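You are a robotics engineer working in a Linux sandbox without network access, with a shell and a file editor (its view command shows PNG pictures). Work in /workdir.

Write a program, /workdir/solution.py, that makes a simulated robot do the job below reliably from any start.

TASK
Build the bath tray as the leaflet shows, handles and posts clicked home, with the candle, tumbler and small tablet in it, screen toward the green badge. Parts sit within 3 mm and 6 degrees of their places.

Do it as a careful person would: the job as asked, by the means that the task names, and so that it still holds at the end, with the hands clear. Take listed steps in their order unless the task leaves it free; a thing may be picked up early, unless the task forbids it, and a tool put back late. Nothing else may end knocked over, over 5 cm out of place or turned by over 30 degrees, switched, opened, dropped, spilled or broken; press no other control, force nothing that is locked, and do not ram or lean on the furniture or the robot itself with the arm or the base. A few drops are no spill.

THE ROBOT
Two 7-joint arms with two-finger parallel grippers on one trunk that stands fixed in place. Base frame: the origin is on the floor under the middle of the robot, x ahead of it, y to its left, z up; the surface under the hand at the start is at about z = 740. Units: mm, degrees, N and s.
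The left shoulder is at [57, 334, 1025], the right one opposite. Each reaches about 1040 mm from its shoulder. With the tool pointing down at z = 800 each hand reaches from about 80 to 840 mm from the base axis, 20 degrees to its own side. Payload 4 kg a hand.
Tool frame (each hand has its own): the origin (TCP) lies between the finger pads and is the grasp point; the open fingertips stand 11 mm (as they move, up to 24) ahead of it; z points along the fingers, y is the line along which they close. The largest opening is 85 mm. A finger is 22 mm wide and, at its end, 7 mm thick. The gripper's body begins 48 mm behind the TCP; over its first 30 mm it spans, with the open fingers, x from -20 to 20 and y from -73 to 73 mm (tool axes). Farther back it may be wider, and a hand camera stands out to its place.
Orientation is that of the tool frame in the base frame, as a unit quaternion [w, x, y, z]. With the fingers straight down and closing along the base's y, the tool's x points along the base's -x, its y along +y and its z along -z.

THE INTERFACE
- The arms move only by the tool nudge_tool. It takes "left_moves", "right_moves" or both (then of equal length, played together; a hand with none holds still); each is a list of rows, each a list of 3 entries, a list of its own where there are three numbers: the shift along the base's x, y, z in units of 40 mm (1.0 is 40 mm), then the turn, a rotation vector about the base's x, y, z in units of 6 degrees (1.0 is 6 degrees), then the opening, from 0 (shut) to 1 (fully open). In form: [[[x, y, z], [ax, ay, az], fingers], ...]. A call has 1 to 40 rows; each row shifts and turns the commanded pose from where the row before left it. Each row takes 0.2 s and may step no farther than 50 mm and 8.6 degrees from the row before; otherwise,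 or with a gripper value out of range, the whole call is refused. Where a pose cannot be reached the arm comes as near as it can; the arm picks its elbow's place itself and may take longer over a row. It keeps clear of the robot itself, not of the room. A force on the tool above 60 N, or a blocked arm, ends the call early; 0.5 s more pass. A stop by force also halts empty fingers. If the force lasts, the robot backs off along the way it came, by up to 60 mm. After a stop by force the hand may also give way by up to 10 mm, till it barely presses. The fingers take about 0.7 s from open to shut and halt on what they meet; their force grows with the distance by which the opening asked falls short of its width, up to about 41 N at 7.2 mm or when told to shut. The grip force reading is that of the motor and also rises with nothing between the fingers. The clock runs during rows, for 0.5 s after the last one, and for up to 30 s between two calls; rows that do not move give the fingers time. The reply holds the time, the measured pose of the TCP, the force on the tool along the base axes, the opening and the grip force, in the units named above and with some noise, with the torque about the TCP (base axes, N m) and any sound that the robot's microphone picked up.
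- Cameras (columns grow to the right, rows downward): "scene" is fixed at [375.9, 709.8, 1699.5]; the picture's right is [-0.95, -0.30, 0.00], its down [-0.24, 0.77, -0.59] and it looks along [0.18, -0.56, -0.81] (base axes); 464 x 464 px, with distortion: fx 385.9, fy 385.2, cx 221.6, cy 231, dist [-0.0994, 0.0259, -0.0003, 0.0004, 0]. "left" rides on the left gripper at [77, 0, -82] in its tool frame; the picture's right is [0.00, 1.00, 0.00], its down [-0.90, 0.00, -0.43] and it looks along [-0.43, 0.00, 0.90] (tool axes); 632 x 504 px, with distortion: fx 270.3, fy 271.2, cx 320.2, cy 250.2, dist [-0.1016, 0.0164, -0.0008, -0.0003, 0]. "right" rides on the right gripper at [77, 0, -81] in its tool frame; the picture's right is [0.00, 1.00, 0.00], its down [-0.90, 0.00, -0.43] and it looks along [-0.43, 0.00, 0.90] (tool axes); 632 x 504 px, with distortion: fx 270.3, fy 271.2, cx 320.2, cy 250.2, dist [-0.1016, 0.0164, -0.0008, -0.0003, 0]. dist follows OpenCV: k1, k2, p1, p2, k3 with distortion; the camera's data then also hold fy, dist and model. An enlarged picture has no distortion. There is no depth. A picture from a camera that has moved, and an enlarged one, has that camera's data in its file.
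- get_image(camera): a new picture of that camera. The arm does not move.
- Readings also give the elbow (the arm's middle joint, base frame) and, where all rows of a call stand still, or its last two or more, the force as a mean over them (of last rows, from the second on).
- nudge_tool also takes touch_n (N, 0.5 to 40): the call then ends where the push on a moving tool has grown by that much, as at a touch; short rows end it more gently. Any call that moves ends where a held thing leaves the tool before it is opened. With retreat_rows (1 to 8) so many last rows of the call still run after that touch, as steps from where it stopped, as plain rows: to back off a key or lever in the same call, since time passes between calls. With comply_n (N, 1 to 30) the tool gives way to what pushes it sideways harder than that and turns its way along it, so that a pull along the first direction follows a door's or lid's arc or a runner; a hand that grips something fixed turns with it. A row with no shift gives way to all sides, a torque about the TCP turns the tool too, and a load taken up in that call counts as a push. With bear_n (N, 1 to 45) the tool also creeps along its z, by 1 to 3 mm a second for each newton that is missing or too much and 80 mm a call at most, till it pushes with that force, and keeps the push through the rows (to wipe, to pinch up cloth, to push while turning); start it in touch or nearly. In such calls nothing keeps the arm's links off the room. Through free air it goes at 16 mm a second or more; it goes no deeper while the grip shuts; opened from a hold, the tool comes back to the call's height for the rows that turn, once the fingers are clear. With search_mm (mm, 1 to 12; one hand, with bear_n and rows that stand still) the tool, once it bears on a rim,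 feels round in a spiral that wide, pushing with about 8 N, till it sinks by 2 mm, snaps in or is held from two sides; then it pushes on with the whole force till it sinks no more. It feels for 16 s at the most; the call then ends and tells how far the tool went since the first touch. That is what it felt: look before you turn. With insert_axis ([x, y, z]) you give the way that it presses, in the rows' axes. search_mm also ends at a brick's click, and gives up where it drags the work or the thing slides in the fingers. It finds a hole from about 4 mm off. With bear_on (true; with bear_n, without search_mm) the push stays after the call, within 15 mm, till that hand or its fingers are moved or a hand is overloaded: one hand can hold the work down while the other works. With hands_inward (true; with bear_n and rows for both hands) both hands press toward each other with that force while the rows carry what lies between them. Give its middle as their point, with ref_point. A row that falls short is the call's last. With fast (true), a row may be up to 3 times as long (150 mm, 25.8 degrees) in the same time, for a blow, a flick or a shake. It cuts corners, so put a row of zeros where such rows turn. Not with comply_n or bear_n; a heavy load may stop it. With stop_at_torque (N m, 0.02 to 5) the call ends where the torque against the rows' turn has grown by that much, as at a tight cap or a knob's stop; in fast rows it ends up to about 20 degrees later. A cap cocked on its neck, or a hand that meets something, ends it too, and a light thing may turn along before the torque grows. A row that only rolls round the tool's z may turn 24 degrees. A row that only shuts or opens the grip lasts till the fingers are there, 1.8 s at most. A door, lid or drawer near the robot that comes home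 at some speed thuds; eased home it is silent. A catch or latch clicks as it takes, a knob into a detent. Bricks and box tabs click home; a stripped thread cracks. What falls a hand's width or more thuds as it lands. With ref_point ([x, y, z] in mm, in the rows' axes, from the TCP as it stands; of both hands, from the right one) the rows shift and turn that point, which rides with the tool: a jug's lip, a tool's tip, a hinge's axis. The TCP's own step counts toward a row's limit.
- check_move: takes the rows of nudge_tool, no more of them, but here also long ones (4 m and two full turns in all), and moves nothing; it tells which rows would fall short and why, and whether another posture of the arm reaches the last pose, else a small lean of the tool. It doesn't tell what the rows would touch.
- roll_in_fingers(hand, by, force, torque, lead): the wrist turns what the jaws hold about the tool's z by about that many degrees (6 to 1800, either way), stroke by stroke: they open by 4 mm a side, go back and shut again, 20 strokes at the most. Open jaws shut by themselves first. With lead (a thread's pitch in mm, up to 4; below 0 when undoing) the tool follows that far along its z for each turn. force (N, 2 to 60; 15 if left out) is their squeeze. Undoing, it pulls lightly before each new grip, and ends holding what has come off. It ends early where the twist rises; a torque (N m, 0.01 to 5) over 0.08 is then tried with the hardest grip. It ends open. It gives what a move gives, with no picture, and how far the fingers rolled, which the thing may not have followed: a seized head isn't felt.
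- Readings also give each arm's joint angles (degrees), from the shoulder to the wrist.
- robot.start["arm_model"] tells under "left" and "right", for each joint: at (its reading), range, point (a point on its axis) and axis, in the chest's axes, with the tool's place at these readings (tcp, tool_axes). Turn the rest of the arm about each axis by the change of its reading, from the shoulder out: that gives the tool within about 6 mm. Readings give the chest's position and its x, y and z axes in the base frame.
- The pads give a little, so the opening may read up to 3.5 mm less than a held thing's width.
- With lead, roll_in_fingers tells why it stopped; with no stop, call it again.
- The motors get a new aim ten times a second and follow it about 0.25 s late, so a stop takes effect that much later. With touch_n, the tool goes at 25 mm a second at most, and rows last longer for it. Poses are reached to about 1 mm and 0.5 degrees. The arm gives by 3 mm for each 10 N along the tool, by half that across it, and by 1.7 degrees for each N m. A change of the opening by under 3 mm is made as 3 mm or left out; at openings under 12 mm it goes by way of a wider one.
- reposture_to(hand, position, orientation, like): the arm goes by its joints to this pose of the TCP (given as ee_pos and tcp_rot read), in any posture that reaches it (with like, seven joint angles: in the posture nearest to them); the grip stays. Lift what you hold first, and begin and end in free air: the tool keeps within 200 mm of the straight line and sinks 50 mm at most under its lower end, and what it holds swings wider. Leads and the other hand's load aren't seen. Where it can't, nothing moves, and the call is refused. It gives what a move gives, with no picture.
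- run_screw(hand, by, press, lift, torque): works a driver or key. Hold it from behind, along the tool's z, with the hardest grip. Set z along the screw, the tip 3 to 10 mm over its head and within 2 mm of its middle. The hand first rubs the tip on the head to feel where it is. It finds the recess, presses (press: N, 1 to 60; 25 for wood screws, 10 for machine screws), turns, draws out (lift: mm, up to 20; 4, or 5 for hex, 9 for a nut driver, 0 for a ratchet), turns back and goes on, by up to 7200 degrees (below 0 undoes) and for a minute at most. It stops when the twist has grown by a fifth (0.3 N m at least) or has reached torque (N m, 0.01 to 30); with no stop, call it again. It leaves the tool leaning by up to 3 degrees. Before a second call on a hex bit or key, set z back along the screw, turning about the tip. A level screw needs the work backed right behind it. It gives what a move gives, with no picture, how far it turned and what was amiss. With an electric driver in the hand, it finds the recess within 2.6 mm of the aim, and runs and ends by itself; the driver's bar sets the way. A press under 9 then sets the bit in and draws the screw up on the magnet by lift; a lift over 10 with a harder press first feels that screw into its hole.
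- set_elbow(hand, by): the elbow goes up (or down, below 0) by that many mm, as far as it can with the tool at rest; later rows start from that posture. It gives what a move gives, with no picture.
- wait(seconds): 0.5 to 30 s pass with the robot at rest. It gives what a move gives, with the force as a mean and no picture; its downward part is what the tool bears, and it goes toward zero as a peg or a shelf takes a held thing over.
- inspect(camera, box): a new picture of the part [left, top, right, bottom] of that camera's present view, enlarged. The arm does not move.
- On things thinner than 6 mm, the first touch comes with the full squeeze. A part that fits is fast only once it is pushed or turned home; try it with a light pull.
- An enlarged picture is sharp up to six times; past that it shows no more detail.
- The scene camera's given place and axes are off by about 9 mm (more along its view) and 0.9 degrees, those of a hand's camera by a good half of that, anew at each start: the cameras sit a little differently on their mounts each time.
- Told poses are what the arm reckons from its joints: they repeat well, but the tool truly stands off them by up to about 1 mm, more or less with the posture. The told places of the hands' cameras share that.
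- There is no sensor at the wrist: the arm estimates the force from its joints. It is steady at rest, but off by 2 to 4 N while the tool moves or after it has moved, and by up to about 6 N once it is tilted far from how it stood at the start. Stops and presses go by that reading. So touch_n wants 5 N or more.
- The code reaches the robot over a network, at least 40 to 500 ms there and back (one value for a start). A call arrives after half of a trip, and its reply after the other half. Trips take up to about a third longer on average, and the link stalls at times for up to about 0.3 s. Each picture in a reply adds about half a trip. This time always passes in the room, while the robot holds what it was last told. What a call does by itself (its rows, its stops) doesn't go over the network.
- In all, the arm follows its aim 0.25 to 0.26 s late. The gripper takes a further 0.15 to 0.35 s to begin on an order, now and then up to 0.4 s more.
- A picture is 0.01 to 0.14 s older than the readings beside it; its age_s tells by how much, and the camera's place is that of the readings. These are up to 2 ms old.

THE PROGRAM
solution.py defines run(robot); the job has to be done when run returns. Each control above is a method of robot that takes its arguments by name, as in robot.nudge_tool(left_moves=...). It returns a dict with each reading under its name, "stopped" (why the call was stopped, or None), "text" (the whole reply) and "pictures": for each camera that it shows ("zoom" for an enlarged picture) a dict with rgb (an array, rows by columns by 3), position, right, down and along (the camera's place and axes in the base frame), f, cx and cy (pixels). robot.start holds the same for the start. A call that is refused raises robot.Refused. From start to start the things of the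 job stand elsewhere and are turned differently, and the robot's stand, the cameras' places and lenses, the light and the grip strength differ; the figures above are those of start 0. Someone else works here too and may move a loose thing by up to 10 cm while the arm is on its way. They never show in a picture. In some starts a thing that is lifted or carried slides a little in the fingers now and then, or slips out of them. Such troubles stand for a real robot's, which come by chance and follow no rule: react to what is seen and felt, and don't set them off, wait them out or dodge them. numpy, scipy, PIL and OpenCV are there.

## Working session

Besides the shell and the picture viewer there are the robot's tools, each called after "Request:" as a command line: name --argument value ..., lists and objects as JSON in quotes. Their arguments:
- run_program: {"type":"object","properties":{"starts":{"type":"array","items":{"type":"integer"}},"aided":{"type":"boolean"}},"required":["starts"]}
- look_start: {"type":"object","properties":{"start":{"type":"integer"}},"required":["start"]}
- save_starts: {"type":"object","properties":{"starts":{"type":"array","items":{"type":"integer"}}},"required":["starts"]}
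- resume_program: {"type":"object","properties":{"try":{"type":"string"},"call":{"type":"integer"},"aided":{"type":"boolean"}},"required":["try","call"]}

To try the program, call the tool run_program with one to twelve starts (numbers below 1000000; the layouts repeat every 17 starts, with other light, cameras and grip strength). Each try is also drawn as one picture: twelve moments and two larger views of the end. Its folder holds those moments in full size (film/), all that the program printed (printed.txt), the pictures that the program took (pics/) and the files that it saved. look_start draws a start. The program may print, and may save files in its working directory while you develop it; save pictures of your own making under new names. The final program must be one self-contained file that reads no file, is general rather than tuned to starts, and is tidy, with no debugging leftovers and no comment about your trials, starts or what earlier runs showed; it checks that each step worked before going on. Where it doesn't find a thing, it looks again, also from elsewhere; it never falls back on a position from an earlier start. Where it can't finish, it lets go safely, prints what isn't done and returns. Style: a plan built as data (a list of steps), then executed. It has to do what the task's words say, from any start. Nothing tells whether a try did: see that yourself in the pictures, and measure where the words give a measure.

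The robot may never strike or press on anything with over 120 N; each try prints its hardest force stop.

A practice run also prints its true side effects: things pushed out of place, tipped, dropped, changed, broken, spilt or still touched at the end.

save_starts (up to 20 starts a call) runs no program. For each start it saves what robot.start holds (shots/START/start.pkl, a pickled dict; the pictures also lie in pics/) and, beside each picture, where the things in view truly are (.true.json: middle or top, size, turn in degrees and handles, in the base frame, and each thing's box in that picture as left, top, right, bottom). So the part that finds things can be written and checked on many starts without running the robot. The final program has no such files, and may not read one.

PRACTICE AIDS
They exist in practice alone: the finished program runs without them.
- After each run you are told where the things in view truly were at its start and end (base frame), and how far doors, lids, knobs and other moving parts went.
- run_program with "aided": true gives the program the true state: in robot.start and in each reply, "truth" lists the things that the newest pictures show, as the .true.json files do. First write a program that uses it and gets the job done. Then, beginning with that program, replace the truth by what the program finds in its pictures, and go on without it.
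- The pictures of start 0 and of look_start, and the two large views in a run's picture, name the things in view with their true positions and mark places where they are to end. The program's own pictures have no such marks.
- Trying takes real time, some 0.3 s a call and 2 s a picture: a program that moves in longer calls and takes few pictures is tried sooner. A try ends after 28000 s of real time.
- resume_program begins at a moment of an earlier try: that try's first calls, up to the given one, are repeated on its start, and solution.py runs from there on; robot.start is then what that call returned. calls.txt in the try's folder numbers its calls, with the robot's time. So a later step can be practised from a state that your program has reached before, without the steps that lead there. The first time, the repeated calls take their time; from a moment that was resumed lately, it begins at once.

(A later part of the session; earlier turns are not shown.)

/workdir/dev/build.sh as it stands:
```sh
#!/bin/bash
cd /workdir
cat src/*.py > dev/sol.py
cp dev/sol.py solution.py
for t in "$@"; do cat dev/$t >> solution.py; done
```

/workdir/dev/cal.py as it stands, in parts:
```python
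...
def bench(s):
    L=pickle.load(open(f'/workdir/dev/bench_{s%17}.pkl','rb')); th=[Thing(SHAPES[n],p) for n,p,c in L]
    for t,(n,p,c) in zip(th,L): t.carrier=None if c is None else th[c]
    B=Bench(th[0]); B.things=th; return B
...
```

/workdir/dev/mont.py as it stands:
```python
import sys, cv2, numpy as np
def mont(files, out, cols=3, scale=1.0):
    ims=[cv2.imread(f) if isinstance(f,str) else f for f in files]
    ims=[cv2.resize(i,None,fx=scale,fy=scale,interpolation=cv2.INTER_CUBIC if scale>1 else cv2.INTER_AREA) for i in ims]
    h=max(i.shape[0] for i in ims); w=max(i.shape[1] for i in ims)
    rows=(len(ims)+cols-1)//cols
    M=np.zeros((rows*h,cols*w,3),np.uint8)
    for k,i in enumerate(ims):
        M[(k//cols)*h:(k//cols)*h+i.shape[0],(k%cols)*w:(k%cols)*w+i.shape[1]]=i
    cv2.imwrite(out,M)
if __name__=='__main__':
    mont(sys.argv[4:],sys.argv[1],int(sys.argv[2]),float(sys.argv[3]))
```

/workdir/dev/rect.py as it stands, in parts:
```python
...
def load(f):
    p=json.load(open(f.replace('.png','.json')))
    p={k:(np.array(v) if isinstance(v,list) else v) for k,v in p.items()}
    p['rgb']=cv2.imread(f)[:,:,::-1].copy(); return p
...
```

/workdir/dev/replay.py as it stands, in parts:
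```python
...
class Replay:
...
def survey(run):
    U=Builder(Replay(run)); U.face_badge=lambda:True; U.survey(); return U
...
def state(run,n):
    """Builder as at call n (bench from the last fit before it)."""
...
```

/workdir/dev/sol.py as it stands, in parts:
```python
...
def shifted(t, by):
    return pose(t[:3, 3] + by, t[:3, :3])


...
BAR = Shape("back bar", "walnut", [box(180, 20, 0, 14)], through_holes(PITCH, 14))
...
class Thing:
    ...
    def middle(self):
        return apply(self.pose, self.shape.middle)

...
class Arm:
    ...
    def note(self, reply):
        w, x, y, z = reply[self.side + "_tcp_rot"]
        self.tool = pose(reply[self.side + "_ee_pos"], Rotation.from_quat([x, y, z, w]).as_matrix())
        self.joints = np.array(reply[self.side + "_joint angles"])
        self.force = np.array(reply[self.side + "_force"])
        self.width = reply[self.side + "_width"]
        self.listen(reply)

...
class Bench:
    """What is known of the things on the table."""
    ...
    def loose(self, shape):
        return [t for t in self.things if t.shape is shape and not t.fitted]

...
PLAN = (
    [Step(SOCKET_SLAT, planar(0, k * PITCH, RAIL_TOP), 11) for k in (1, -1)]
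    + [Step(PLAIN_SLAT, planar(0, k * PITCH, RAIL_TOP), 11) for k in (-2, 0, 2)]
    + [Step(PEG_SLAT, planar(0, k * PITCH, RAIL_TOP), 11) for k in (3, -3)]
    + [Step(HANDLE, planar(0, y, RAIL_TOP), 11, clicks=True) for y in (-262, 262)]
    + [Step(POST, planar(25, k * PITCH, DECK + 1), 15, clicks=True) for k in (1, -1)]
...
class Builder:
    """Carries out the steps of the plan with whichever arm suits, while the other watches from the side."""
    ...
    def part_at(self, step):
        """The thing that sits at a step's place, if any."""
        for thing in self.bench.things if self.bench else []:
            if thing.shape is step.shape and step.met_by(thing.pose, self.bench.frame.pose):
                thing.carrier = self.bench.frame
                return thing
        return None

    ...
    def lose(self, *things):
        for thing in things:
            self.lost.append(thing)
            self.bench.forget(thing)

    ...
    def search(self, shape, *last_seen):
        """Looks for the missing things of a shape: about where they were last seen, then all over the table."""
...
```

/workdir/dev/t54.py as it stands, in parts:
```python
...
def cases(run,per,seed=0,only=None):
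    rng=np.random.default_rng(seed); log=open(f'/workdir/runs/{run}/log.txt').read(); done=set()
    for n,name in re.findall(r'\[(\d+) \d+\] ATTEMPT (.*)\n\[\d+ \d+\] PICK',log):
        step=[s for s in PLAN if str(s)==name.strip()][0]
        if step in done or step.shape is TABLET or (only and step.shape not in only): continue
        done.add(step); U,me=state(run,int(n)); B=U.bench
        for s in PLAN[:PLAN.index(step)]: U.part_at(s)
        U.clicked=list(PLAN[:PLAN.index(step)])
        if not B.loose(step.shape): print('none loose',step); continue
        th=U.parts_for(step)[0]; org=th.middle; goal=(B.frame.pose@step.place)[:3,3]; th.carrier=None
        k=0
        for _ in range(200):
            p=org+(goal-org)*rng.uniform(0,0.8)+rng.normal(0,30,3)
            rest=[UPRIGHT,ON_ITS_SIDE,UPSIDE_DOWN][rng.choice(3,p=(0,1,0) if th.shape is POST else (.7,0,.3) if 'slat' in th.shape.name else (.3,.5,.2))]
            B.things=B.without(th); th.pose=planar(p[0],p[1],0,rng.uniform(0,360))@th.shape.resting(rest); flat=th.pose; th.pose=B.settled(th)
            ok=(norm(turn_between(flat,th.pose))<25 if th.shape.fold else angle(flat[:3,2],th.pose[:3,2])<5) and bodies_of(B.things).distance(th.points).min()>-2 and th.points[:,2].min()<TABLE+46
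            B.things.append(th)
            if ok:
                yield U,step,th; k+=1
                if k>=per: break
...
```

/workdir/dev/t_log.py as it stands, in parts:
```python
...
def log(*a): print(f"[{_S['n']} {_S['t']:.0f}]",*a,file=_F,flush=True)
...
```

```bash
cd /workdir; sed -n '/^def calibrate/,/^def propose/p' dev/sol.py; sed -n '/^class Arm/,/def listen/p' dev/sol.py; sed -n '/^class Camera/,/^class View/p' dev/sol.py; sed -n '/^class Chain/,/def in_lane/p' dev/sol.py; ls shots | head -30
```

```text
def calibrate(camera, views, things):
    """Finds the camera's true place on the tool from views of things that lie flat on the table."""
    stiffness = 1 / np.square(np.r_[6, 6, 6, 0.7, 0.7, 0.7, np.tile(FLAT, len(things))])
    total = np.zeros(len(stiffness))
    for reach in (16, 12, 8, 5, 3, 2, 1.5):
        rows, found = [], []
        for (k, thing), view in product(enumerate(things), views):
            match = match_edges(view, thing, bodies_of(t for t in things if t is not thing), reach, creases=reach < 4)
            if match:
                block = np.zeros((len(match.at), len(stiffness)))
                block[:, :6] = -motion_rows(match, view.eye)
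                block[:, 6 * k + 6:6 * k + 12] = motion_rows(match, pose(thing.middle))
                rows.append(block)
                found.append(match)
        step = robust_step(np.vstack(rows), Edges.joined(found), reach, stiffness, -total)
        total += step
        camera.mount = camera.mount @ pose(step[:3], turn(step[3:6]))
        for thing, move in zip(things, step[6:].reshape(-1, 6)):
            thing.pose = nudged(thing.pose, pose(thing.middle), move)


CELL = 3.0


def propose(views, shape, rest, known, area, count, yaws=None, atop=False):
class Arm:
    """One arm with its gripper and hand camera."""

    def __init__(self, robot, side):
        self.robot, self.side = robot, side
        self.chain = Chain(robot.start, side)
        self.sign = self.chain.sign
        self.opening = 85.0
        self.snaps = 0                    # how often something was heard to click home
        self.note(robot.start)
        self.aim = self.tool
        self.camera = Camera(robot.start["pictures"][side], self.tool)
        self.load = self.hold = None      # the thing in the fingers, and its pose in the tool frame
        self.origin = None                # that thing as it was when this hand picked it up

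    def note(self, reply):
        w, x, y, z = reply[self.side + "_tcp_rot"]
        self.tool = pose(reply[self.side + "_ee_pos"], Rotation.from_quat([x, y, z, w]).as_matrix())
        self.joints = np.array(reply[self.side + "_joint angles"])
        self.force = np.array(reply[self.side + "_force"])
        self.width = reply[self.side + "_width"]
        self.listen(reply)

    @property
    def hand(self):
        return self.tool, hand_solids(self.width) + WRIST

    def listen(self, reply):
class Camera:
    """A hand camera: its place on the tool, as told and as measured, and the tint that it gives to the table."""

    def __init__(self, picture, tool):
        self.told = inverse(tool) @ camera_pose(picture)
        self.mount = self.told
        self.size = picture["rgb"].shape[1::-1]
        self.matrix = self.matrix_of(picture)
        self.distortion = np.asarray(picture.get("dist", np.zeros(5)), float)
        tint = -np.diff(np.log(cv2.blur(picture["rgb"][:self.size[1] // 2].astype(np.float32), (5, 5)) + 8), axis=2)
        counts, a, b = np.histogram2d(*tint.reshape(-1, 2).T, bins=50, range=[(-0.2, 0.2)] * 2)
        i, j = np.unravel_index(cv2.blur(counts, (3, 3)).argmax(), counts.shape)
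        self.tint = np.array([a[i], b[j]], np.float32) + 0.004

    @staticmethod
    def matrix_of(picture):
        fx, fy = picture["f"], picture.get("fy", picture["f"])
        return np.array([[fx, 0, picture["cx"]], [0, fy, picture["cy"]], [0, 0, 1]])


class View:
class Chain:
    """An arm's kinematics; foresees the joint angles that the robot's own controller will pick."""

    def __init__(self, start, side):
        model = start["arm_model"][side]
        self.chest = pose(start["chest position"], np.array(start["chest axes"]).T)
        self.at = np.array(model["at"])
        self.points = np.array(model["point"])
        self.axes = unit(np.array(model["axis"]))
        self.tool = pose(model["tcp"], Rotation.from_matrix(np.array(model["tool_axes"]).T).as_matrix())
        low, high = np.array(model["range"]).T
        self.low, self.high = low + (5, 5, 5, 12, 5, 4, 6), high - (5, 5, 5, 2, 5, 4, 6)
        self.shoulder = apply(self.chest, self.points[1])
        self.sign = 1 if side == "left" else -1
        self.midline = 0.0      # the y of the middle of the work

    def in_lane(self, points, spare=0.0):
0
1
10
11
12
13
14
15
16
2
3
4
5
6
7
8
9
```

```bash
cd /workdir/dev && grep -n "ATTEMPT back bar" ../runs/030_start331/log.txt; tail -25 t_log.py | cut -c1-200; cat > t57.py <<'EOF'
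from replay import *
import re
run='030_start331'; n=int(re.search(r'\[(\d+) \d+\] ATTEMPT back bar',open(f'/workdir/runs/{run}/log.txt').read()).group(1))
U,me=state(run,n); V=survey(run); B=U.bench
for s in PLAN[:12]: assert U.part_at(s),s
pickle.dump(dict(start=Replay(run).start,mounts=[a.camera.mount for a in V.arms],outline=V.bench.outline,
  things=[(t.shape.name,t.pose,None if t.carrier is None else B.things.index(t.carrier)) for t in B.things]),open('res331.pkl','wb'))
print([t.shape.name for t in B.things])
EOF
python t57.py
```

```text
486:[433 656] ATTEMPT back bar (middle)
            raise
        if after: log(name.upper(),'->',after(self,r))
        return r
    setattr(cls,name,new)
_wrap(Builder,'survey',None,lambda s,r:[(t.shape.name,*_r(t.middle,0)) for t in s.bench.things])
_wrap(Builder,'attempt',lambda s,st,sh:str(st))
_wrap(Builder,'pick',lambda s,m:f"{m.arm.side} {m.thing.shape.name} at {_r(m.thing.middle,0)} site {m.site.point} tilt {angle(m.grasp()[1][:3,2],-Z):.0f} tip {angle(m.tip[:3,2],Z):.0f} gap {m.gap} cos
for _n in('insert','set_down','search','press','hand_over','put_back','check','review','push'):
    if hasattr(Builder,_n): _wrap(Builder,_n,lambda *a,**k:'')
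_wrap(Builder,'choose')
_run=run
def run(robot):
    try: _run(robot if type(robot).__name__=='Replay' else _Robot(robot))
    except Exception: log(traceback.format_exc()); print('EXC',traceback.format_exc()[-200:])
    log('END')
_wrap(Builder,'take_stock',None,lambda s,r:['missing']+[i.shape.name for i in KIT if s.bench.missing(i)])
_ex=Builder.examine
def _exa(s,t):
    z=t.pose[:3,:3].copy(); _ex(s,t); log('EXAMINED',t.shape.name,'kept' if t in s.bench.things else 'DROPPED',_r(t.middle,0),'tilt',round(angle(t.pose[:3,2],Z)),'flip',_r(np.diag(z.T@t.pose[:3,:3]),0
Builder.examine=_exa
_lo=Builder.lose
def _lose(s,*ts):
    if ts: log('LOSE',traceback.extract_stack(limit=2)[0].name,[(t.shape.name,*_r(t.middle,0)) for t in ts])
    _lo(s,*ts)
Builder.lose=_lose
['frame', 'leaflet', 'tablet', 'tablet stand', 'tumbler', 'tumbler holder', 'peg slat', 'plain slat', 'plain slat', 'plain slat', 'socket slat', 'socket slat', 'back bar', 'post block', 'post', 'post', 'votive dish', 'candle', 'handle', 'handle', 'peg slat', 'grooved ledge']
```

```bash
cd /workdir/dev && sed -n '/^class _Robot/,/^def /p' t_log.py | cut -c1-220 | head -24; cat > t_res.py <<'EOF'


# ---- dev resume
import pickle as _pk
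_R=_pk.load(open('/workdir/dev/res331.pkl','rb'))
_init=Builder.__init__
def _rinit(s,robot):
    now=robot.start
    class Fake: start=_R['start']; Refused=robot.Refused
    _init(s,Fake)
    for a,m in zip(s.arms,_R['mounts']):
        a.robot=robot; a.note(now); a.aim=a.tool; a.camera.mount=m; a.opening=min(a.width,85)
Builder.__init__=_rinit
def _rsurvey(s):
    S={v.name:v for v in list(globals().values()) if isinstance(v,Shape)}
    th=[Thing(S[n],p) for n,p,c in _R['things']]
    for t,(n,p,c) in zip(th,_R['things']): t.carrier=None if c is None else th[c]
    B=s.bench=Bench(th[0]); B.things=th; B.outline=_R['outline']
    for a in s.arms: a.chain.midline=th[0].middle[1]
    s.clicked=list(PLAN[:12]); bar=B.loose(BAR)[0]; bar.pose=shifted(bar.pose,(-120,90,150)); s.lose(bar)
    del PLAN[13:]
Builder.survey=_rsurvey
EOF
cd .. && dev/build.sh t_log.py t_res.py
```

```text
class _Robot:
    def __init__(s,r):
        s.r=r; s.start=r.start; s.Refused=r.Refused; s.f=open('rec.pkl','wb'); s.rec('start',{},r.start)
    def rec(s,name,kw,rep):
        d=dict(rep); d['pictures']={k:{a:b for a,b in p.items() if a!='rgb'} for k,p in (rep.get('pictures') or {}).items()}
        pickle.dump((name,kw,d),s.f); s.f.flush()
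    def __getattr__(s,name):
        def call(**kw):
            _S['n']+=1
            try: rep=getattr(s.r,name)(**kw)
            except s.Refused as e: log('REFUSED',name,e); s.rec(name,kw,{'refused':str(e)}); raise
            s.rec(name,kw,rep); _S['t']=rep.get('t') or _S['t']
            if name in('get_image','inspect'):
                t=rep.get('truth') or []; _S['truth']=_S.get('truth',[])+list(t['things'] if isinstance(t,dict) else t)
                if 'heard' in rep['text']: log('  . pic',[l for l in rep['text'].split('\n') if 'heard' in l])
            else:
                _S['truth']=[]
                h=kw.get('hand') or ('left' if 'left_moves' in kw else 'right')
                ex=[l for l in rep['text'].split('\n') if l and not l.startswith(('left_','right_','chest','t:')) and 'allow a turn' not in l and not l.startswith('stopped')]
                o={k:v for k,v in kw.items() if 'moves' not in k and k not in('orientation','like','position','hand')}
                log('  .',h[0],name[:3],len(kw.get(h+'_moves',[])),o or '',_r(rep[h+'_ee_pos']),'F',_r(rep[h+'_force'],0),'w',rep[h+'_width'],rep['stopped'] or '',' '.join(ex)[:300])
            return rep
        return call
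def _draw(view,things):
```

Request:
resume_program --try "runs/029_start331" --call 476

```text
start 331: the program ran to its end; ended at 915 s after 64 calls; force stops 0; side effects: none; picture: runs/031_start331/film.png
truly, at the start (base frame, mm): bath tray frame middle [569.0, 36.0, 759.0], turned -89.0 degrees; peg slat middle [480.0, 436.0, 751.0], turned -2.0 degrees; plain slat middle [475.0, -347.0, 747.0], turned -1.0 degrees; socket slat middle [564.0, 436.0, 755.0], turned -1.0 degrees; plain slat middle [391.0, 532.0, 747.0], turned 7.0 degrees; socket slat middle [547.0, -375.0, 755.0], turned 2.0 degrees; plain slat middle [634.0, 481.0, 747.0], turned 177.0 degrees; peg slat middle [373.0, -376.0, 751.0], turned 7.0 degrees; back bar middle [809.0, -274.0, 747.0], turned 4.0 degrees; grooved ledge middle [650.0, -351.0, 750.0], turned -82.0 degrees; votive dish middle [416.0, 155.0, 753.0], turned 30.0 degrees; tumbler holder middle [413.0, 44.0, 754.0], turned -9.0 degrees; votive candle middle [777.0, 350.0, 763.0], turned -65.0 degrees; tumbler middle [733.0, 168.0, 784.0], turned 47.0 degrees; small tablet middle [753.0, -129.0, 814.0], turned -100.0 degrees; tray handle middle [421.0, 271.0, 751.0], turned 8.0 degrees
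truly, at the end (base frame, mm): bath tray frame middle [569.0, 36.0, 759.0], turned -89.0 degrees; peg slat middle [567.0, 234.0, 779.0], turned -90.0 degrees; plain slat middle [571.0, -95.0, 775.0], turned 91.0 degrees; socket slat middle [569.0, 102.0, 783.0], turned -89.0 degrees; plain slat middle [569.0, 168.0, 775.0], turned -89.0 degrees; socket slat middle [570.0, -29.0, 783.0], turned -89.0 degrees; plain slat middle [570.0, 36.0, 775.0], turned 91.0 degrees; peg slat middle [572.0, -161.0, 779.0], turned 91.0 degrees; back bar middle [594.0, 36.0, 874.0], turned -89.0 degrees; grooved ledge middle [545.0, 36.0, 792.0], turned 91.0 degrees; votive dish middle [416.0, 155.0, 753.0], turned 30.0 degrees; tumbler holder middle [413.0, 44.0, 754.0], turned -9.0 degrees; votive candle middle [777.0, 350.0, 763.0], turned -65.0 degrees; tumbler middle [733.0, 168.0, 784.0], turned 47.0 degrees; small tablet middle [753.0, -129.0, 814.0], turned -100.0 degrees; tray handle middle [572.0, -226.0, 785.0], turned 91.0 degrees
The bath tray is built.
```

```bash
cd /workdir && grep "PICK\|HAND_OVER\|TROUBLE\|heard" runs/031_start331/log.txt | cut -c1-160; dev/build.sh && cmp solution.py dev/sol.py && cp solution.py dev/final_candidate.py && tail -12 solution.py
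```

```text
[14 823] PICK right back bar at [684.0, -196.0, 751.0] site (-77, 0, 7.0) tilt 1 tip 0 gap 2.5 cost 5.3 to [520.0, -5.0, 922.0]
[20 837] HAND_OVER 


def run(robot):
    builder = Builder(robot)
    try:
        builder.survey()
        builder.build()
    except Exception as trouble:      # whatever it is, the hands have to let go safely
        print(f"Stopped: {trouble}.")
    builder.stand_clear()
    undone = builder.undone()
    print("Not done: " + ", ".join(map(str, undone)) + "." if undone else "The bath tray is built.")
```

Request:
run_program --starts '[337,338,339,340,341,342]'

```text
start 337: the program ran to its end; ended at 1150 s after 689 calls; force stops 0; side effects: none; picture: runs/032_start337/film.png
truly, at the start (base frame, mm): bath tray frame middle [508.0, 41.0, 759.0], turned -90.0 degrees; peg slat middle [434.0, 503.0, 751.0], turned -13.0 degrees; plain slat middle [399.0, -370.0, 747.0], turned -19.0 degrees; socket slat middle [546.0, 481.0, 755.0], turned 2.0 degrees; plain slat middle [335.0, 458.0, 747.0], turned -6.0 degrees; socket slat middle [498.0, -378.0, 755.0], turned -5.0 degrees; plain slat middle [665.0, 491.0, 747.0], turned 174.0 degrees; peg slat middle [304.0, -176.0, 751.0], turned -176.0 degrees; back bar middle [786.0, -332.0, 747.0], turned 130.0 degrees; grooved ledge middle [579.0, -395.0, 750.0], turned -87.0 degrees; votive dish middle [340.0, 125.0, 753.0], turned 157.0 degrees; tumbler holder middle [335.0, 6.0, 754.0], turned -102.0 degrees; votive candle middle [655.0, 254.0, 763.0], turned -52.0 degrees; tumbler middle [748.0, 249.0, 784.0], turned 88.0 degrees; small tablet middle [664.0, -122.0, 814.0], turned -105.0 degrees; tray handle middle [349.0, 263.0, 751.0],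 turned -49.0 degrees
truly, at the end (base frame, mm): bath tray frame middle [508.0, 41.0, 759.0], turned -90.0 degrees; peg slat middle [507.0, 239.0, 779.0], turned -90.0 degrees; plain slat middle [508.0, -91.0, 775.0], turned -90.0 degrees; socket slat middle [507.0, 107.0, 783.0], turned -90.0 degrees; plain slat middle [508.0, 41.0, 775.0], turned -90.0 degrees; socket slat middle [508.0, -25.0, 783.0], turned -90.0 degrees; plain slat middle [507.0, 173.0, 775.0], turned 90.0 degrees; peg slat middle [509.0, -157.0, 779.0], turned -90.0 degrees; back bar middle [533.0, 41.0, 874.0], turned -89.0 degrees; grooved ledge middle [483.0, 41.0, 792.0], turned 91.0 degrees; votive dish middle [507.0, 239.0, 794.0], turned 173.0 degrees; tumbler holder middle [509.0, -157.0, 795.0], turned -101.0 degrees; votive candle middle [508.0, 239.0, 818.0], turned -53.0 degrees; tumbler middle [509.0, -157.0, 839.0], turned 44.0 degrees; small tablet middle [508.0, 41.0, 857.0], turned -89.0 degrees; tray handle middle [509.0, -221.0, 785.0], turned -90.0 degrees
Setback with the plain slat (middle): it slipped out of the fingers.
Setback with the handle (right): it slipped out of the fingers.
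Setback with the post (left): it does not go into its seat.
Setback with the post (left): it slipped out of the fingers.
Setback with the back bar (middle): it slipped out of the fingers.
The bath tray is built.

start 338: the program ran to its end; ended at 1012 s after 566 calls; force stops 0; side effects: none; picture: runs/032_start338/film.png
truly, at the start (base frame, mm): bath tray frame middle [554.0, 88.0, 759.0], turned -89.0 degrees; peg slat middle [474.0, 506.0, 751.0], turned 2.0 degrees; plain slat middle [479.0, -332.0, 747.0], turned 2.0 degrees; socket slat middle [566.0, 616.0, 755.0], turned -168.0 degrees; plain slat middle [395.0, 590.0, 747.0], turned 9.0 degrees; socket slat middle [545.0, -331.0, 755.0], turned 2.0 degrees; plain slat middle [674.0, 513.0, 747.0], turned 8.0 degrees; peg slat middle [376.0, -285.0, 751.0], turned -9.0 degrees; back bar middle [750.0, -307.0, 747.0], turned 159.0 degrees; grooved ledge middle [602.0, -296.0, 750.0], turned -92.0 degrees; votive dish middle [380.0, 189.0, 753.0], turned -169.0 degrees; tumbler holder middle [366.0, 48.0, 754.0], turned 4.0 degrees; votive candle middle [535.0, 462.0, 763.0], turned -174.0 degrees; tumbler middle [729.0, 252.0, 784.0], turned -81.0 degrees; small tablet middle [729.0, -59.0, 814.0], turned -98.0 degrees; tray handle middle [384.0, 295.0, 751.0], turned 154.0 degrees
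truly, at the end (base frame, mm): bath tray frame middle [555.0, 88.0, 759.0], turned -89.0 degrees; peg slat middle [550.0, 286.0, 779.0], turned -89.0 degrees; plain slat middle [558.0, -43.0, 775.0], turned 91.0 degrees; socket slat middle [554.0, 154.0, 783.0], turned -89.0 degrees; plain slat middle [552.0, 220.0, 775.0], turned -89.0 degrees; socket slat middle [557.0, 22.0, 783.0], turned -89.0 degrees; plain slat middle [555.0, 88.0, 775.0], turned -89.0 degrees; peg slat middle [559.0, -109.0, 779.0], turned -89.0 degrees; back bar middle [581.0, 89.0, 874.0], turned -89.0 degrees; grooved ledge middle [530.0, 87.0, 792.0], turned -89.0 degrees; votive dish middle [550.0, 286.0, 794.0], turned -137.0 degrees; tumbler holder middle [559.0, -109.0, 795.0], turned -10.0 degrees; votive candle middle [550.0, 285.0, 818.0], turned 173.0 degrees; tumbler middle [559.0, -109.0, 839.0], turned -123.0 degrees; small tablet middle [556.0, 87.0, 857.0], turned -89.0 degrees; tray handle middle [561.0, -174.0, 785.0], turned 91.0 degrees
Setback with the plain slat (middle): things are no longer where they were.
The bath tray is built.

start 339: the program ran to its end; ended at 1027 s after 563 calls; force stops 0; side effects: none; picture: runs/032_start339/film.png
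truly, at the start (base frame, mm): bath tray frame middle [501.0, 62.0, 759.0], turned -87.0 degrees; peg slat middle [402.0, 461.0, 751.0], turned 11.0 degrees; plain slat middle [432.0, -367.0, 747.0], turned 0.0 degrees; socket slat middle [493.0, 480.0, 755.0], turned -9.0 degrees; plain slat middle [311.0, 466.0, 747.0], turned -3.0 degrees; socket slat middle [510.0, -365.0, 755.0], turned 9.0 degrees; plain slat middle [629.0, 531.0, 747.0], turned -44.0 degrees; peg slat middle [365.0, -357.0, 751.0], turned 3.0 degrees; back bar middle [746.0, -364.0, 747.0], turned 87.0 degrees; grooved ledge middle [592.0, -338.0, 750.0], turned 89.0 degrees; votive dish middle [350.0, 279.0, 753.0], turned 61.0 degrees; tumbler holder middle [343.0, 35.0, 754.0], turned -113.0 degrees; votive candle middle [644.0, 207.0, 763.0], turned 115.0 degrees; tumbler middle [671.0, 313.0, 784.0], turned 119.0 degrees; small tablet middle [714.0, -133.0, 814.0], turned -73.0 degrees; tray handle middle [336.0, 163.0, 751.0], turned -10.0 degrees
truly, at the end (base frame, mm): bath tray frame middle [501.0, 61.0, 759.0], turned -87.0 degrees; peg slat middle [490.0, 259.0, 779.0], turned -87.0 degrees; plain slat middle [509.0, -70.0, 775.0], turned 93.0 degrees; socket slat middle [498.0, 128.0, 783.0], turned -87.0 degrees; plain slat middle [502.0, 61.0, 775.0], turned -87.0 degrees; socket slat middle [505.0, -4.0, 783.0], turned -87.0 degrees; plain slat middle [495.0, 193.0, 775.0], turned -87.0 degrees; peg slat middle [512.0, -136.0, 779.0], turned 93.0 degrees; back bar middle [528.0, 63.0, 874.0], turned 93.0 degrees; grooved ledge middle [477.0, 61.0, 792.0], turned 93.0 degrees; votive dish middle [490.0, 259.0, 794.0], turned 2.0 degrees; tumbler holder middle [513.0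, -136.0, 795.0], turned -155.0 degrees; votive candle middle [489.0, 259.0, 818.0], turned 119.0 degrees; tumbler middle [513.0, -136.0, 839.0], turned 77.0 degrees; small tablet middle [503.0, 62.0, 857.0], turned -87.0 degrees; tray handle middle [515.0, -200.0, 785.0], turned 93.0 degrees
The bath tray is built.

start 340: the program ran to its end; ended at 901 s after 597 calls; force stops 0; side effects: none; picture: runs/032_start340/film.png
truly, at the start (base frame, mm): bath tray frame middle [535.0, 12.0, 759.0], turned -91.0 degrees; peg slat middle [482.0, 459.0, 751.0], turned 179.0 degrees; plain slat middle [482.0, -386.0, 747.0], turned -1.0 degrees; socket slat middle [569.0, 496.0, 755.0], turned -163.0 degrees; plain slat middle [374.0, 366.0, 747.0], turned -166.0 degrees; socket slat middle [545.0, -399.0, 755.0], turned 0.0 degrees; plain slat middle [754.0, 316.0, 747.0], turned 40.0 degrees; peg slat middle [389.0, -444.0, 751.0], turned -17.0 degrees; back bar middle [702.0, -391.0, 747.0], turned 110.0 degrees; grooved ledge middle [602.0, -407.0, 750.0], turned -86.0 degrees; votive dish middle [382.0, 61.0, 753.0], turned -21.0 degrees; tumbler holder middle [380.0, -57.0, 754.0], turned -132.0 degrees; votive candle middle [694.0, 487.0, 763.0], turned -7.0 degrees; tumbler middle [781.0, 167.0, 784.0], turned 50.0 degrees; small tablet middle [728.0, -178.0, 814.0], turned -76.0 degrees; tray handle middle [361.0, 189.0, 751.0], turned -137.0 degrees
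truly, at the end (base frame, mm): bath tray frame middle [536.0, 12.0, 759.0], turned -91.0 degrees; peg slat middle [538.0, 209.0, 779.0], turned 89.0 degrees; plain slat middle [534.0, -120.0, 775.0], turned 89.0 degrees; socket slat middle [536.0, 78.0, 783.0], turned -91.0 degrees; plain slat middle [537.0, 143.0, 775.0], turned -91.0 degrees; socket slat middle [535.0, -54.0, 783.0], turned -91.0 degrees; plain slat middle [536.0, 11.0, 775.0], turned 89.0 degrees; peg slat middle [534.0, -186.0, 779.0], turned 89.0 degrees; back bar middle [561.0, 11.0, 874.0], turned -91.0 degrees; grooved ledge middle [510.0, 12.0, 792.0], turned 89.0 degrees; votive dish middle [539.0, 209.0, 794.0], turned 7.0 degrees; tumbler holder middle [534.0, -186.0, 795.0], turned -162.0 degrees; votive candle middle [540.0, 209.0, 818.0], turned -38.0 degrees; tumbler middle [534.0, -186.0, 839.0], turned 20.0 degrees; small tablet middle [536.0, 11.0, 856.0], turned -91.0 degrees; tray handle middle [532.0, -250.0, 785.0], turned 89.0 degrees
Setback with the peg slat (left): it slipped out of the fingers.
Setback with the peg slat (right): things are no longer where they were.
The bath tray is built.

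start 341: the program ran to its end; ended at 859 s after 570 calls; force stops 0; side effects: none; picture: runs/032_start341/film.png
truly, at the start (base frame, mm): bath tray frame middle [530.0, -60.0, 759.0], turned -91.0 degrees; peg slat middle [507.0, 322.0, 751.0], turned 111.0 degrees; plain slat middle [469.0, -474.0, 747.0], turned -2.0 degrees; socket slat middle [673.0, 466.0, 755.0], turned 105.0 degrees; plain slat middle [363.0, 313.0, 747.0], turned -179.0 degrees; socket slat middle [584.0, -451.0, 755.0], turned -12.0 degrees; plain slat middle [718.0, 327.0, 747.0], turned 100.0 degrees; peg slat middle [367.0, -447.0, 751.0], turned 3.0 degrees; back bar middle [835.0, -335.0, 747.0], turned 83.0 degrees; grooved ledge middle [734.0, -544.0, 750.0], turned 91.0 degrees; votive dish middle [374.0, -12.0, 753.0], turned -93.0 degrees; tumbler holder middle [367.0, -106.0, 754.0], turned 119.0 degrees; votive candle middle [710.0, 244.0, 763.0], turned -50.0 degrees; tumbler middle [784.0, 82.0, 784.0], turned -8.0 degrees; small tablet middle [685.0, -227.0, 814.0], turned -106.0 degrees; tray handle middle [382.0, 113.0, 751.0], turned 148.0 degrees
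truly, at the end (base frame, mm): bath tray frame middle [531.0, -60.0, 759.0], turned -91.0 degrees; peg slat middle [533.0, 137.0, 779.0], turned 89.0 degrees; plain slat middle [529.0, -192.0, 775.0], turned 89.0 degrees; socket slat middle [532.0, 6.0, 783.0], turned -91.0 degrees; plain slat middle [531.0, -61.0, 775.0], turned -91.0 degrees; socket slat middle [530.0, -126.0, 783.0], turned -91.0 degrees; plain slat middle [532.0, 71.0, 775.0], turned 89.0 degrees; peg slat middle [529.0, -258.0, 779.0], turned 89.0 degrees; back bar middle [557.0, -60.0, 874.0], turned 89.0 degrees; grooved ledge middle [506.0, -60.0, 792.0], turned -90.0 degrees; votive dish middle [534.0, 137.0, 794.0], turned -64.0 degrees; tumbler holder middle [529.0, -258.0, 795.0], turned 104.0 degrees; votive candle middle [534.0, 136.0, 818.0], turned -51.0 degrees; tumbler middle [528.0, -258.0, 839.0], turned -39.0 degrees; small tablet middle [531.0, -59.0, 857.0], turned -91.0 degrees; tray handle middle [528.0, -322.0, 785.0], turned 89.0 degrees
The bath tray is built.

start 342: the program ran to its end; ended at 1022 s after 543 calls; force stops 0; side effects: none; picture: runs/032_start342/film.png
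truly, at the start (base frame, mm): bath tray frame middle [564.0, 27.0, 759.0], turned -90.0 degrees; peg slat middle [466.0, 486.0, 751.0], turned -5.0 degrees; plain slat middle [466.0, -369.0, 747.0], turned 2.0 degrees; socket slat middle [561.0, 476.0, 755.0], turned 1.0 degrees; plain slat middle [387.0, 408.0, 747.0], turned -8.0 degrees; socket slat middle [543.0, -356.0, 755.0], turned 1.0 degrees; plain slat middle [630.0, 453.0, 747.0], turned -4.0 degrees; peg slat middle [371.0, -351.0, 751.0], turned 9.0 degrees; back bar middle [865.0, -307.0, 747.0], turned -165.0 degrees; grooved ledge middle [633.0, -361.0, 750.0], turned -89.0 degrees; votive dish middle [407.0, 95.0, 753.0], turned 66.0 degrees; tumbler holder middle [410.0, -38.0, 754.0], turned 173.0 degrees; votive candle middle [759.0, 186.0, 763.0], turned 101.0 degrees; tumbler middle [790.0, 419.0, 784.0], turned 179.0 degrees; small tablet middle [743.0, -110.0, 814.0], turned -99.0 degrees; tray handle middle [396.0, 238.0, 751.0], turned -146.0 degrees
truly, at the end (base frame, mm): bath tray frame middle [564.0, 27.0, 759.0], turned -90.0 degrees; peg slat middle [565.0, 225.0, 779.0], turned -90.0 degrees; plain slat middle [564.0, -104.0, 775.0], turned 90.0 degrees; socket slat middle [564.0, 93.0, 783.0], turned -90.0 degrees; plain slat middle [564.0, 28.0, 775.0], turned -90.0 degrees; socket slat middle [564.0, -39.0, 783.0], turned -90.0 degrees; plain slat middle [565.0, 159.0, 775.0], turned -90.0 degrees; peg slat middle [564.0, -170.0, 779.0], turned 90.0 degrees; back bar middle [590.0, 27.0, 874.0], turned -90.0 degrees; grooved ledge middle [539.0, 27.0, 792.0], turned 90.0 degrees; votive dish middle [565.0, 225.0, 794.0], turned 81.0 degrees; tumbler holder middle [565.0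, -170.0, 795.0], turned 143.0 degrees; votive candle middle [565.0, 225.0, 818.0], turned 101.0 degrees; tumbler middle [564.0, -170.0, 839.0], turned 135.0 degrees; small tablet middle [565.0, 29.0, 856.0], turned -90.0 degrees; tray handle middle [564.0, -235.0, 785.0], turned 90.0 degrees
The bath tray is built.
```

Request:
run_program --starts '[343,344,345,346,347,348]'

```text
start 343: the program ran to its end; ended at 879 s after 578 calls; force stops 0; side effects: none; picture: runs/033_start343/film.png
truly, at the start (base frame, mm): bath tray frame middle [545.0, 100.0, 759.0], turned -90.0 degrees; peg slat middle [465.0, 548.0, 751.0], turned -1.0 degrees; plain slat middle [470.0, -320.0, 747.0], turned 7.0 degrees; socket slat middle [593.0, 535.0, 755.0], turned -1.0 degrees; plain slat middle [385.0, 480.0, 747.0], turned 5.0 degrees; socket slat middle [553.0, -291.0, 755.0], turned -6.0 degrees; plain slat middle [690.0, 297.0, 747.0], turned 0.0 degrees; peg slat middle [374.0, -347.0, 751.0], turned 6.0 degrees; back bar middle [788.0, -322.0, 747.0], turned 102.0 degrees; grooved ledge middle [646.0, -338.0, 750.0], turned -93.0 degrees; votive dish middle [413.0, 201.0, 753.0], turned 0.0 degrees; tumbler holder middle [402.0, 127.0, 754.0], turned 0.0 degrees; votive candle middle [714.0, 549.0, 763.0], turned 65.0 degrees; tumbler middle [724.0, 452.0, 784.0], turned 16.0 degrees; small tablet middle [733.0, -115.0, 814.0], turned -110.0 degrees; tray handle middle [369.0, 325.0, 751.0], turned 123.0 degrees
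truly, at the end (base frame, mm): bath tray frame middle [545.0, 100.0, 759.0], turned -90.0 degrees; peg slat middle [545.0, 298.0, 779.0], turned -90.0 degrees; plain slat middle [545.0, -31.0, 775.0], turned 90.0 degrees; socket slat middle [545.0, 166.0, 783.0], turned -90.0 degrees; plain slat middle [545.0, 232.0, 775.0], turned -90.0 degrees; socket slat middle [545.0, 35.0, 783.0], turned -90.0 degrees; plain slat middle [545.0, 101.0, 775.0], turned 90.0 degrees; peg slat middle [545.0, -97.0, 779.0], turned 90.0 degrees; back bar middle [571.0, 101.0, 874.0], turned -90.0 degrees; grooved ledge middle [520.0, 101.0, 792.0], turned -90.0 degrees; votive dish middle [546.0, 298.0, 794.0], turned 30.0 degrees; tumbler holder middle [546.0, -97.0, 795.0], turned -30.0 degrees; votive candle middle [546.0, 298.0, 818.0], turned 50.0 degrees; tumbler middle [546.0, -98.0, 839.0], turned -44.0 degrees; small tablet middle [546.0, 101.0, 857.0], turned -90.0 degrees; tray handle middle [545.0, -162.0, 785.0], turned 90.0 degrees
Setback with the plain slat (middle): things are no longer where they were.
The bath tray is built.

start 344: the program ran to its end; ended at 729 s after 506 calls; force stops 0; side effects: bc votive is still touched; picture: runs/033_start344/film.png
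truly, at the start (base frame, mm): bath tray frame middle [500.0, 14.0, 759.0], turned -93.0 degrees; peg slat middle [424.0, 418.0, 751.0], turned 6.0 degrees; plain slat middle [411.0, -416.0, 747.0], turned -6.0 degrees; socket slat middle [531.0, 434.0, 755.0], turned 4.0 degrees; plain slat middle [342.0, 451.0, 747.0], turned -7.0 degrees; socket slat middle [511.0, -405.0, 755.0], turned -13.0 degrees; plain slat middle [645.0, 465.0, 747.0], turned 6.0 degrees; peg slat middle [325.0, -367.0, 751.0], turned 175.0 degrees; back bar middle [718.0, -495.0, 747.0], turned -70.0 degrees; grooved ledge middle [817.0, -318.0, 750.0], turned -83.0 degrees; votive dish middle [351.0, 83.0, 753.0], turned 123.0 degrees; tumbler holder middle [319.0, -55.0, 754.0], turned 155.0 degrees; votive candle middle [700.0, 329.0, 763.0], turned -153.0 degrees; tumbler middle [685.0, 194.0, 784.0], turned -131.0 degrees; small tablet middle [698.0, -181.0, 814.0], turned -95.0 degrees; tray handle middle [339.0, 193.0, 751.0], turned -4.0 degrees
truly, at the end (base frame, mm): bath tray frame middle [500.0, 14.0, 759.0], turned -93.0 degrees; peg slat middle [510.0, 211.0, 779.0], turned -93.0 degrees; plain slat middle [494.0, -118.0, 775.0], turned 87.0 degrees; socket slat middle [504.0, 79.0, 783.0], turned -93.0 degrees; plain slat middle [500.0, 13.0, 775.0], turned -93.0 degrees; socket slat middle [497.0, -52.0, 783.0], turned -93.0 degrees; plain slat middle [507.0, 145.0, 775.0], turned -93.0 degrees; peg slat middle [491.0, -184.0, 779.0], turned -93.0 degrees; back bar middle [526.0, 12.0, 874.0], turned 88.0 degrees; grooved ledge middle [476.0, 15.0, 792.0], turned 87.0 degrees; votive dish middle [510.0, 211.0, 795.0], turned 152.0 degrees; tumbler holder middle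 [491.0, -184.0, 796.0], turned 167.0 degrees; votive candle middle [486.0, 479.0, 1036.0], turned -161.0 degrees; tumbler middle [685.0, 194.0, 784.0], turned -131.0 degrees; small tablet middle [698.0, -181.0, 814.0], turned -95.0 degrees; tray handle middle [488.0, -248.0, 785.0], turned 87.0 degrees
Setback with the candle (left): it does not go into its seat.
Setback with the candle (left): no hand can get there.
Setback with the candle (left): no hand can get there.
Setback with the candle (left): no hand can get there.
Setback with the candle (left): no hand can get there.
Setback with the candle (left): no hand can get there.
Setback with the candle (left): no hand can get there.
Setback with the candle (left): no hand can get there.
Stopped: candle (left): 8 attempts did not get it done.
The left hand is not clear: no hand can get there.
Not done: candle (left), tumbler (right), tablet (middle).

start 345: the program ran to its end; ended at 938 s after 568 calls; force stops 0; side effects: none; picture: runs/033_start345/film.png
truly, at the start (base frame, mm): bath tray frame middle [536.0, 160.0, 759.0], turned -92.0 degrees; peg slat middle [467.0, 553.0, 751.0], turned -2.0 degrees; plain slat middle [477.0, -258.0, 747.0], turned 0.0 degrees; socket slat middle [559.0, 607.0, 755.0], turned -20.0 degrees; plain slat middle [395.0, 572.0, 747.0], turned 4.0 degrees; socket slat middle [879.0, -213.0, 755.0], turned 158.0 degrees; plain slat middle [711.0, 552.0, 747.0], turned -19.0 degrees; peg slat middle [367.0, -347.0, 751.0], turned -10.0 degrees; back bar middle [754.0, -248.0, 747.0], turned -118.0 degrees; grooved ledge middle [625.0, -346.0, 750.0], turned -84.0 degrees; votive dish middle [358.0, 271.0, 753.0], turned -4.0 degrees; tumbler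 holder middle [377.0, 90.0, 754.0], turned -115.0 degrees; votive candle middle [731.0, 348.0, 763.0], turned 98.0 degrees; tumbler middle [687.0, 99.0, 784.0], turned 158.0 degrees; small tablet middle [776.0, 21.0, 814.0], turned -84.0 degrees; tray handle middle [330.0, 515.0, 751.0], turned 4.0 degrees
truly, at the end (base frame, mm): bath tray frame middle [536.0, 160.0, 759.0], turned -92.0 degrees; peg slat middle [543.0, 357.0, 779.0], turned -92.0 degrees; plain slat middle [531.0, 28.0, 775.0], turned -92.0 degrees; socket slat middle [539.0, 226.0, 783.0], turned -92.0 degrees; plain slat middle [541.0, 292.0, 775.0], turned -92.0 degrees; socket slat middle [534.0, 94.0, 783.0], turned -92.0 degrees; plain slat middle [537.0, 160.0, 775.0], turned -92.0 degrees; peg slat middle [529.0, -37.0, 779.0], turned -92.0 degrees; back bar middle [562.0, 159.0, 874.0], turned -92.0 degrees; grooved ledge middle [512.0, 161.0, 792.0], turned 88.0 degrees; votive dish middle [544.0, 357.0, 794.0], turned 9.0 degrees; tumbler holder middle [529.0, -37.0, 795.0], turned -147.0 degrees; votive candle middle [545.0, 356.0, 818.0], turned 96.0 degrees; tumbler middle [528.0, -38.0, 839.0], turned 141.0 degrees; small tablet middle [538.0, 158.0, 857.0], turned -92.0 degrees; tray handle middle [526.0, -102.0, 785.0], turned 88.0 degrees
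Setback with the socket slat (left): things are no longer where they were.
The bath tray is built.

start 346: the program ran to its end; ended at 1057 s after 561 calls; force stops 0; side effects: none; picture: runs/033_start346/film.png
truly, at the start (base frame, mm): bath tray frame middle [555.0, 57.0, 759.0], turned -90.0 degrees; peg slat middle [462.0, 557.0, 751.0], turned 176.0 degrees; plain slat middle [512.0, -368.0, 747.0], turned 148.0 degrees; socket slat middle [561.0, 475.0, 755.0], turned -18.0 degrees; plain slat middle [373.0, 438.0, 747.0], turned 12.0 degrees; socket slat middle [868.0, -249.0, 755.0], turned 24.0 degrees; plain slat middle [711.0, 500.0, 747.0], turned -53.0 degrees; peg slat middle [380.0, -299.0, 751.0], turned 163.0 degrees; back bar middle [720.0, -362.0, 747.0], turned -76.0 degrees; grooved ledge middle [615.0, -365.0, 750.0], turned -91.0 degrees; votive dish middle [379.0, 136.0, 753.0], turned 153.0 degrees; tumbler holder middle [400.0, 22.0, 754.0], turned -63.0 degrees; votive candle middle [770.0, 113.0, 763.0], turned 37.0 degrees; tumbler middle [789.0, 207.0, 784.0], turned -167.0 degrees; small tablet middle [727.0, -121.0, 814.0], turned -105.0 degrees; tray handle middle [380.0, 273.0, 751.0], turned 47.0 degrees
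truly, at the end (base frame, mm): bath tray frame middle [555.0, 57.0, 759.0], turned -90.0 degrees; peg slat middle [555.0, 254.0, 779.0], turned 90.0 degrees; plain slat middle [555.0, -75.0, 775.0], turned 90.0 degrees; socket slat middle [554.0, 123.0, 783.0], turned -90.0 degrees; plain slat middle [555.0, 57.0, 775.0], turned -90.0 degrees; socket slat middle [555.0, -9.0, 783.0], turned -90.0 degrees; plain slat middle [555.0, 188.0, 775.0], turned -90.0 degrees; peg slat middle [555.0, -141.0, 779.0], turned 90.0 degrees; back bar middle [581.0, 57.0, 874.0], turned 90.0 degrees; grooved ledge middle [530.0, 57.0, 792.0], turned 90.0 degrees; votive dish middle [555.0, 254.0, 794.0], turned 168.0 degrees; tumbler holder middle [555.0, -141.0, 795.0], turned -94.0 degrees; votive candle middle [555.0, 254.0, 818.0], turned -39.0 degrees; tumbler middle [555.0, -140.0, 839.0], turned 163.0 degrees; small tablet middle [555.0, 57.0, 857.0], turned -90.0 degrees; tray handle middle [555.0, -205.0, 785.0], turned 90.0 degrees
Setback with the peg slat (left): things are no longer where they were.
The bath tray is built.

start 347: the program ran to its end; ended at 1006 s after 563 calls; force stops 0; side effects: none; picture: runs/033_start347/film.png
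truly, at the start (base frame, mm): bath tray frame middle [506.0, -9.0, 759.0], turned -93.0 degrees; peg slat middle [421.0, 421.0, 751.0], turned 1.0 degrees; plain slat middle [423.0, -395.0, 747.0], turned 7.0 degrees; socket slat middle [520.0, 377.0, 755.0], turned -3.0 degrees; plain slat middle [342.0, 396.0, 747.0], turned 1.0 degrees; socket slat middle [503.0, -404.0, 755.0], turned -4.0 degrees; plain slat middle [674.0, 490.0, 747.0], turned 32.0 degrees; peg slat middle [318.0, -384.0, 751.0], turned -8.0 degrees; back bar middle [637.0, -434.0, 747.0], turned 103.0 degrees; grooved ledge middle [565.0, -405.0, 750.0], turned -90.0 degrees; votive dish middle [327.0, 82.0, 753.0], turned 154.0 degrees; tumbler holder middle [347.0, -26.0, 754.0], turned 46.0 degrees; votive candle middle [710.0, 77.0, 763.0], turned -80.0 degrees; tumbler middle [712.0, 308.0, 784.0], turned 176.0 degrees; small tablet middle [716.0, -119.0, 814.0], turned -84.0 degrees; tray handle middle [339.0, 225.0, 751.0], turned -43.0 degrees
truly, at the end (base frame, mm): bath tray frame middle [507.0, -9.0, 759.0], turned -93.0 degrees; peg slat middle [517.0, 188.0, 779.0], turned -93.0 degrees; plain slat middle [500.0, -141.0, 775.0], turned 87.0 degrees; socket slat middle [510.0, 56.0, 783.0], turned -93.0 degrees; plain slat middle [507.0, -10.0, 775.0], turned -93.0 degrees; socket slat middle [504.0, -76.0, 783.0], turned -93.0 degrees; plain slat middle [514.0, 122.0, 775.0], turned 87.0 degrees; peg slat middle [497.0, -207.0, 779.0], turned 87.0 degrees; back bar middle [533.0, -11.0, 874.0], turned -93.0 degrees; grooved ledge middle [481.0, -8.0, 792.0], turned 87.0 degrees; votive dish middle [517.0, 188.0, 794.0], turned -179.0 degrees; tumbler holder middle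 [498.0, -207.0, 795.0], turned 13.0 degrees; votive candle middle [518.0, 187.0, 818.0], turned -83.0 degrees; tumbler middle [497.0, -206.0, 839.0], turned 132.0 degrees; small tablet middle [507.0, -9.0, 856.0], turned -93.0 degrees; tray handle middle [494.0, -271.0, 785.0], turned 87.0 degrees
Setback with the back bar (middle): it slipped out of the fingers.
The bath tray is built.

start 348: the program ran to its end; ended at 1174 s after 637 calls; force stops 0; side effects: none; picture: runs/033_start348/film.png
truly, at the start (base frame, mm): bath tray frame middle [569.0, 36.0, 759.0], turned -89.0 degrees; peg slat middle [480.0, 436.0, 751.0], turned -2.0 degrees; plain slat middle [475.0, -347.0, 747.0], turned -1.0 degrees; socket slat middle [564.0, 436.0, 755.0], turned -1.0 degrees; plain slat middle [391.0, 532.0, 747.0], turned 7.0 degrees; socket slat middle [547.0, -375.0, 755.0], turned 2.0 degrees; plain slat middle [634.0, 481.0, 747.0], turned 177.0 degrees; peg slat middle [373.0, -376.0, 751.0], turned 7.0 degrees; back bar middle [809.0, -274.0, 747.0], turned 4.0 degrees; grooved ledge middle [650.0, -351.0, 750.0], turned -82.0 degrees; votive dish middle [416.0, 155.0, 753.0], turned 30.0 degrees; tumbler holder middle [413.0, 44.0, 754.0], turned -9.0 degrees; votive candle middle [777.0, 350.0, 763.0], turned -65.0 degrees; tumbler middle [733.0, 168.0, 784.0], turned 47.0 degrees; small tablet middle [753.0, -129.0, 814.0], turned -100.0 degrees; tray handle middle [421.0, 271.0, 751.0], turned 8.0 degrees
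truly, at the end (base frame, mm): bath tray frame middle [569.0, 37.0, 759.0], turned -89.0 degrees; peg slat middle [568.0, 234.0, 779.0], turned -89.0 degrees; plain slat middle [571.0, -95.0, 775.0], turned 91.0 degrees; socket slat middle [568.0, 103.0, 783.0], turned -89.0 degrees; plain slat middle [568.0, 168.0, 775.0], turned -89.0 degrees; socket slat middle [570.0, -30.0, 783.0], turned -89.0 degrees; plain slat middle [570.0, 36.0, 775.0], turned 91.0 degrees; peg slat middle [571.0, -161.0, 779.0], turned 91.0 degrees; back bar middle [595.0, 37.0, 874.0], turned 91.0 degrees; grooved ledge middle [544.0, 36.0, 792.0], turned 91.0 degrees; votive dish middle [568.0, 234.0, 794.0], turned 45.0 degrees; tumbler holder middle [571.0, -160.0, 795.0], turned -38.0 degrees; votive candle middle [568.0, 235.0, 818.0], turned -78.0 degrees; tumbler middle [572.0, -160.0, 839.0], turned 17.0 degrees; small tablet middle [570.0, 36.0, 857.0], turned -89.0 degrees; tray handle middle [572.0, -225.0, 785.0], turned 91.0 degrees
Setback with the plain slat (middle): the fingers met something on their way to it.
Setback with the peg slat (left): it slipped out of the fingers.
Setback with the tablet (middle): it does not sit in its place.
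The bath tray is built.
```

```bash
cd /workdir; ls runs/033_start344/pics | grep png | tail -17 | tr '\n' ' '; tail -48 runs/033_start344/calls.txt | awk '{printf "%s:%s:%s ",$1,$2,substr($4,1,3)}'; cd runs/033_start344/pics && python /workdir/dev/mont.py /workdir/dev/m.png 4 0.75 $(ls *.png | tail -14 | head -6) $(ls *.png | tail -6)
```

```text
501_left.png 502_zoom.png 504_left.png 510_left.png 511_zoom.png 513_left.png 514_zoom.png 520_left.png 521_zoom.png 523_left.png 524_zoom.png 534_left.png 535_zoom.png 537_left.png 538_zoom.png 544_left.png 545_zoom.png 459:673.1:get 460:673.4:ins 461:676.4:nud 462:676.5:get 463:677.4:nud 464:679.6:nud 465:681.8:nud 466:683.8:nud 467:687.3:nud 468:687.4:get 469:687.7:ins 470:689.1:nud 471:689.2:get 472:689.4:ins 473:690.6:nud 474:691.4:nud 475:692.2:nud 476:693.0:nud 477:695.7:nud 478:695.8:get 479:696.0:ins 480:697.6:nud 481:697.7:get 482:697.9:ins 483:698.9:nud 484:699.7:nud 485:700.5:nud 486:701.3:nud 487:702.1:nud 488:704.1:nud 489:707.7:nud 490:709.4:nud 491:709.5:get 492:709.8:ins 493:711.1:nud 494:711.2:get 495:711.5:ins 496:712.5:nud 497:713.3:nud 498:715.4:nud 499:719.0:nud 500:720.7:nud 501:720.8:get 502:721.1:ins 503:723.0:nud 504:726.7:nud 505:727.9:nud 506:729.1:nud 
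```

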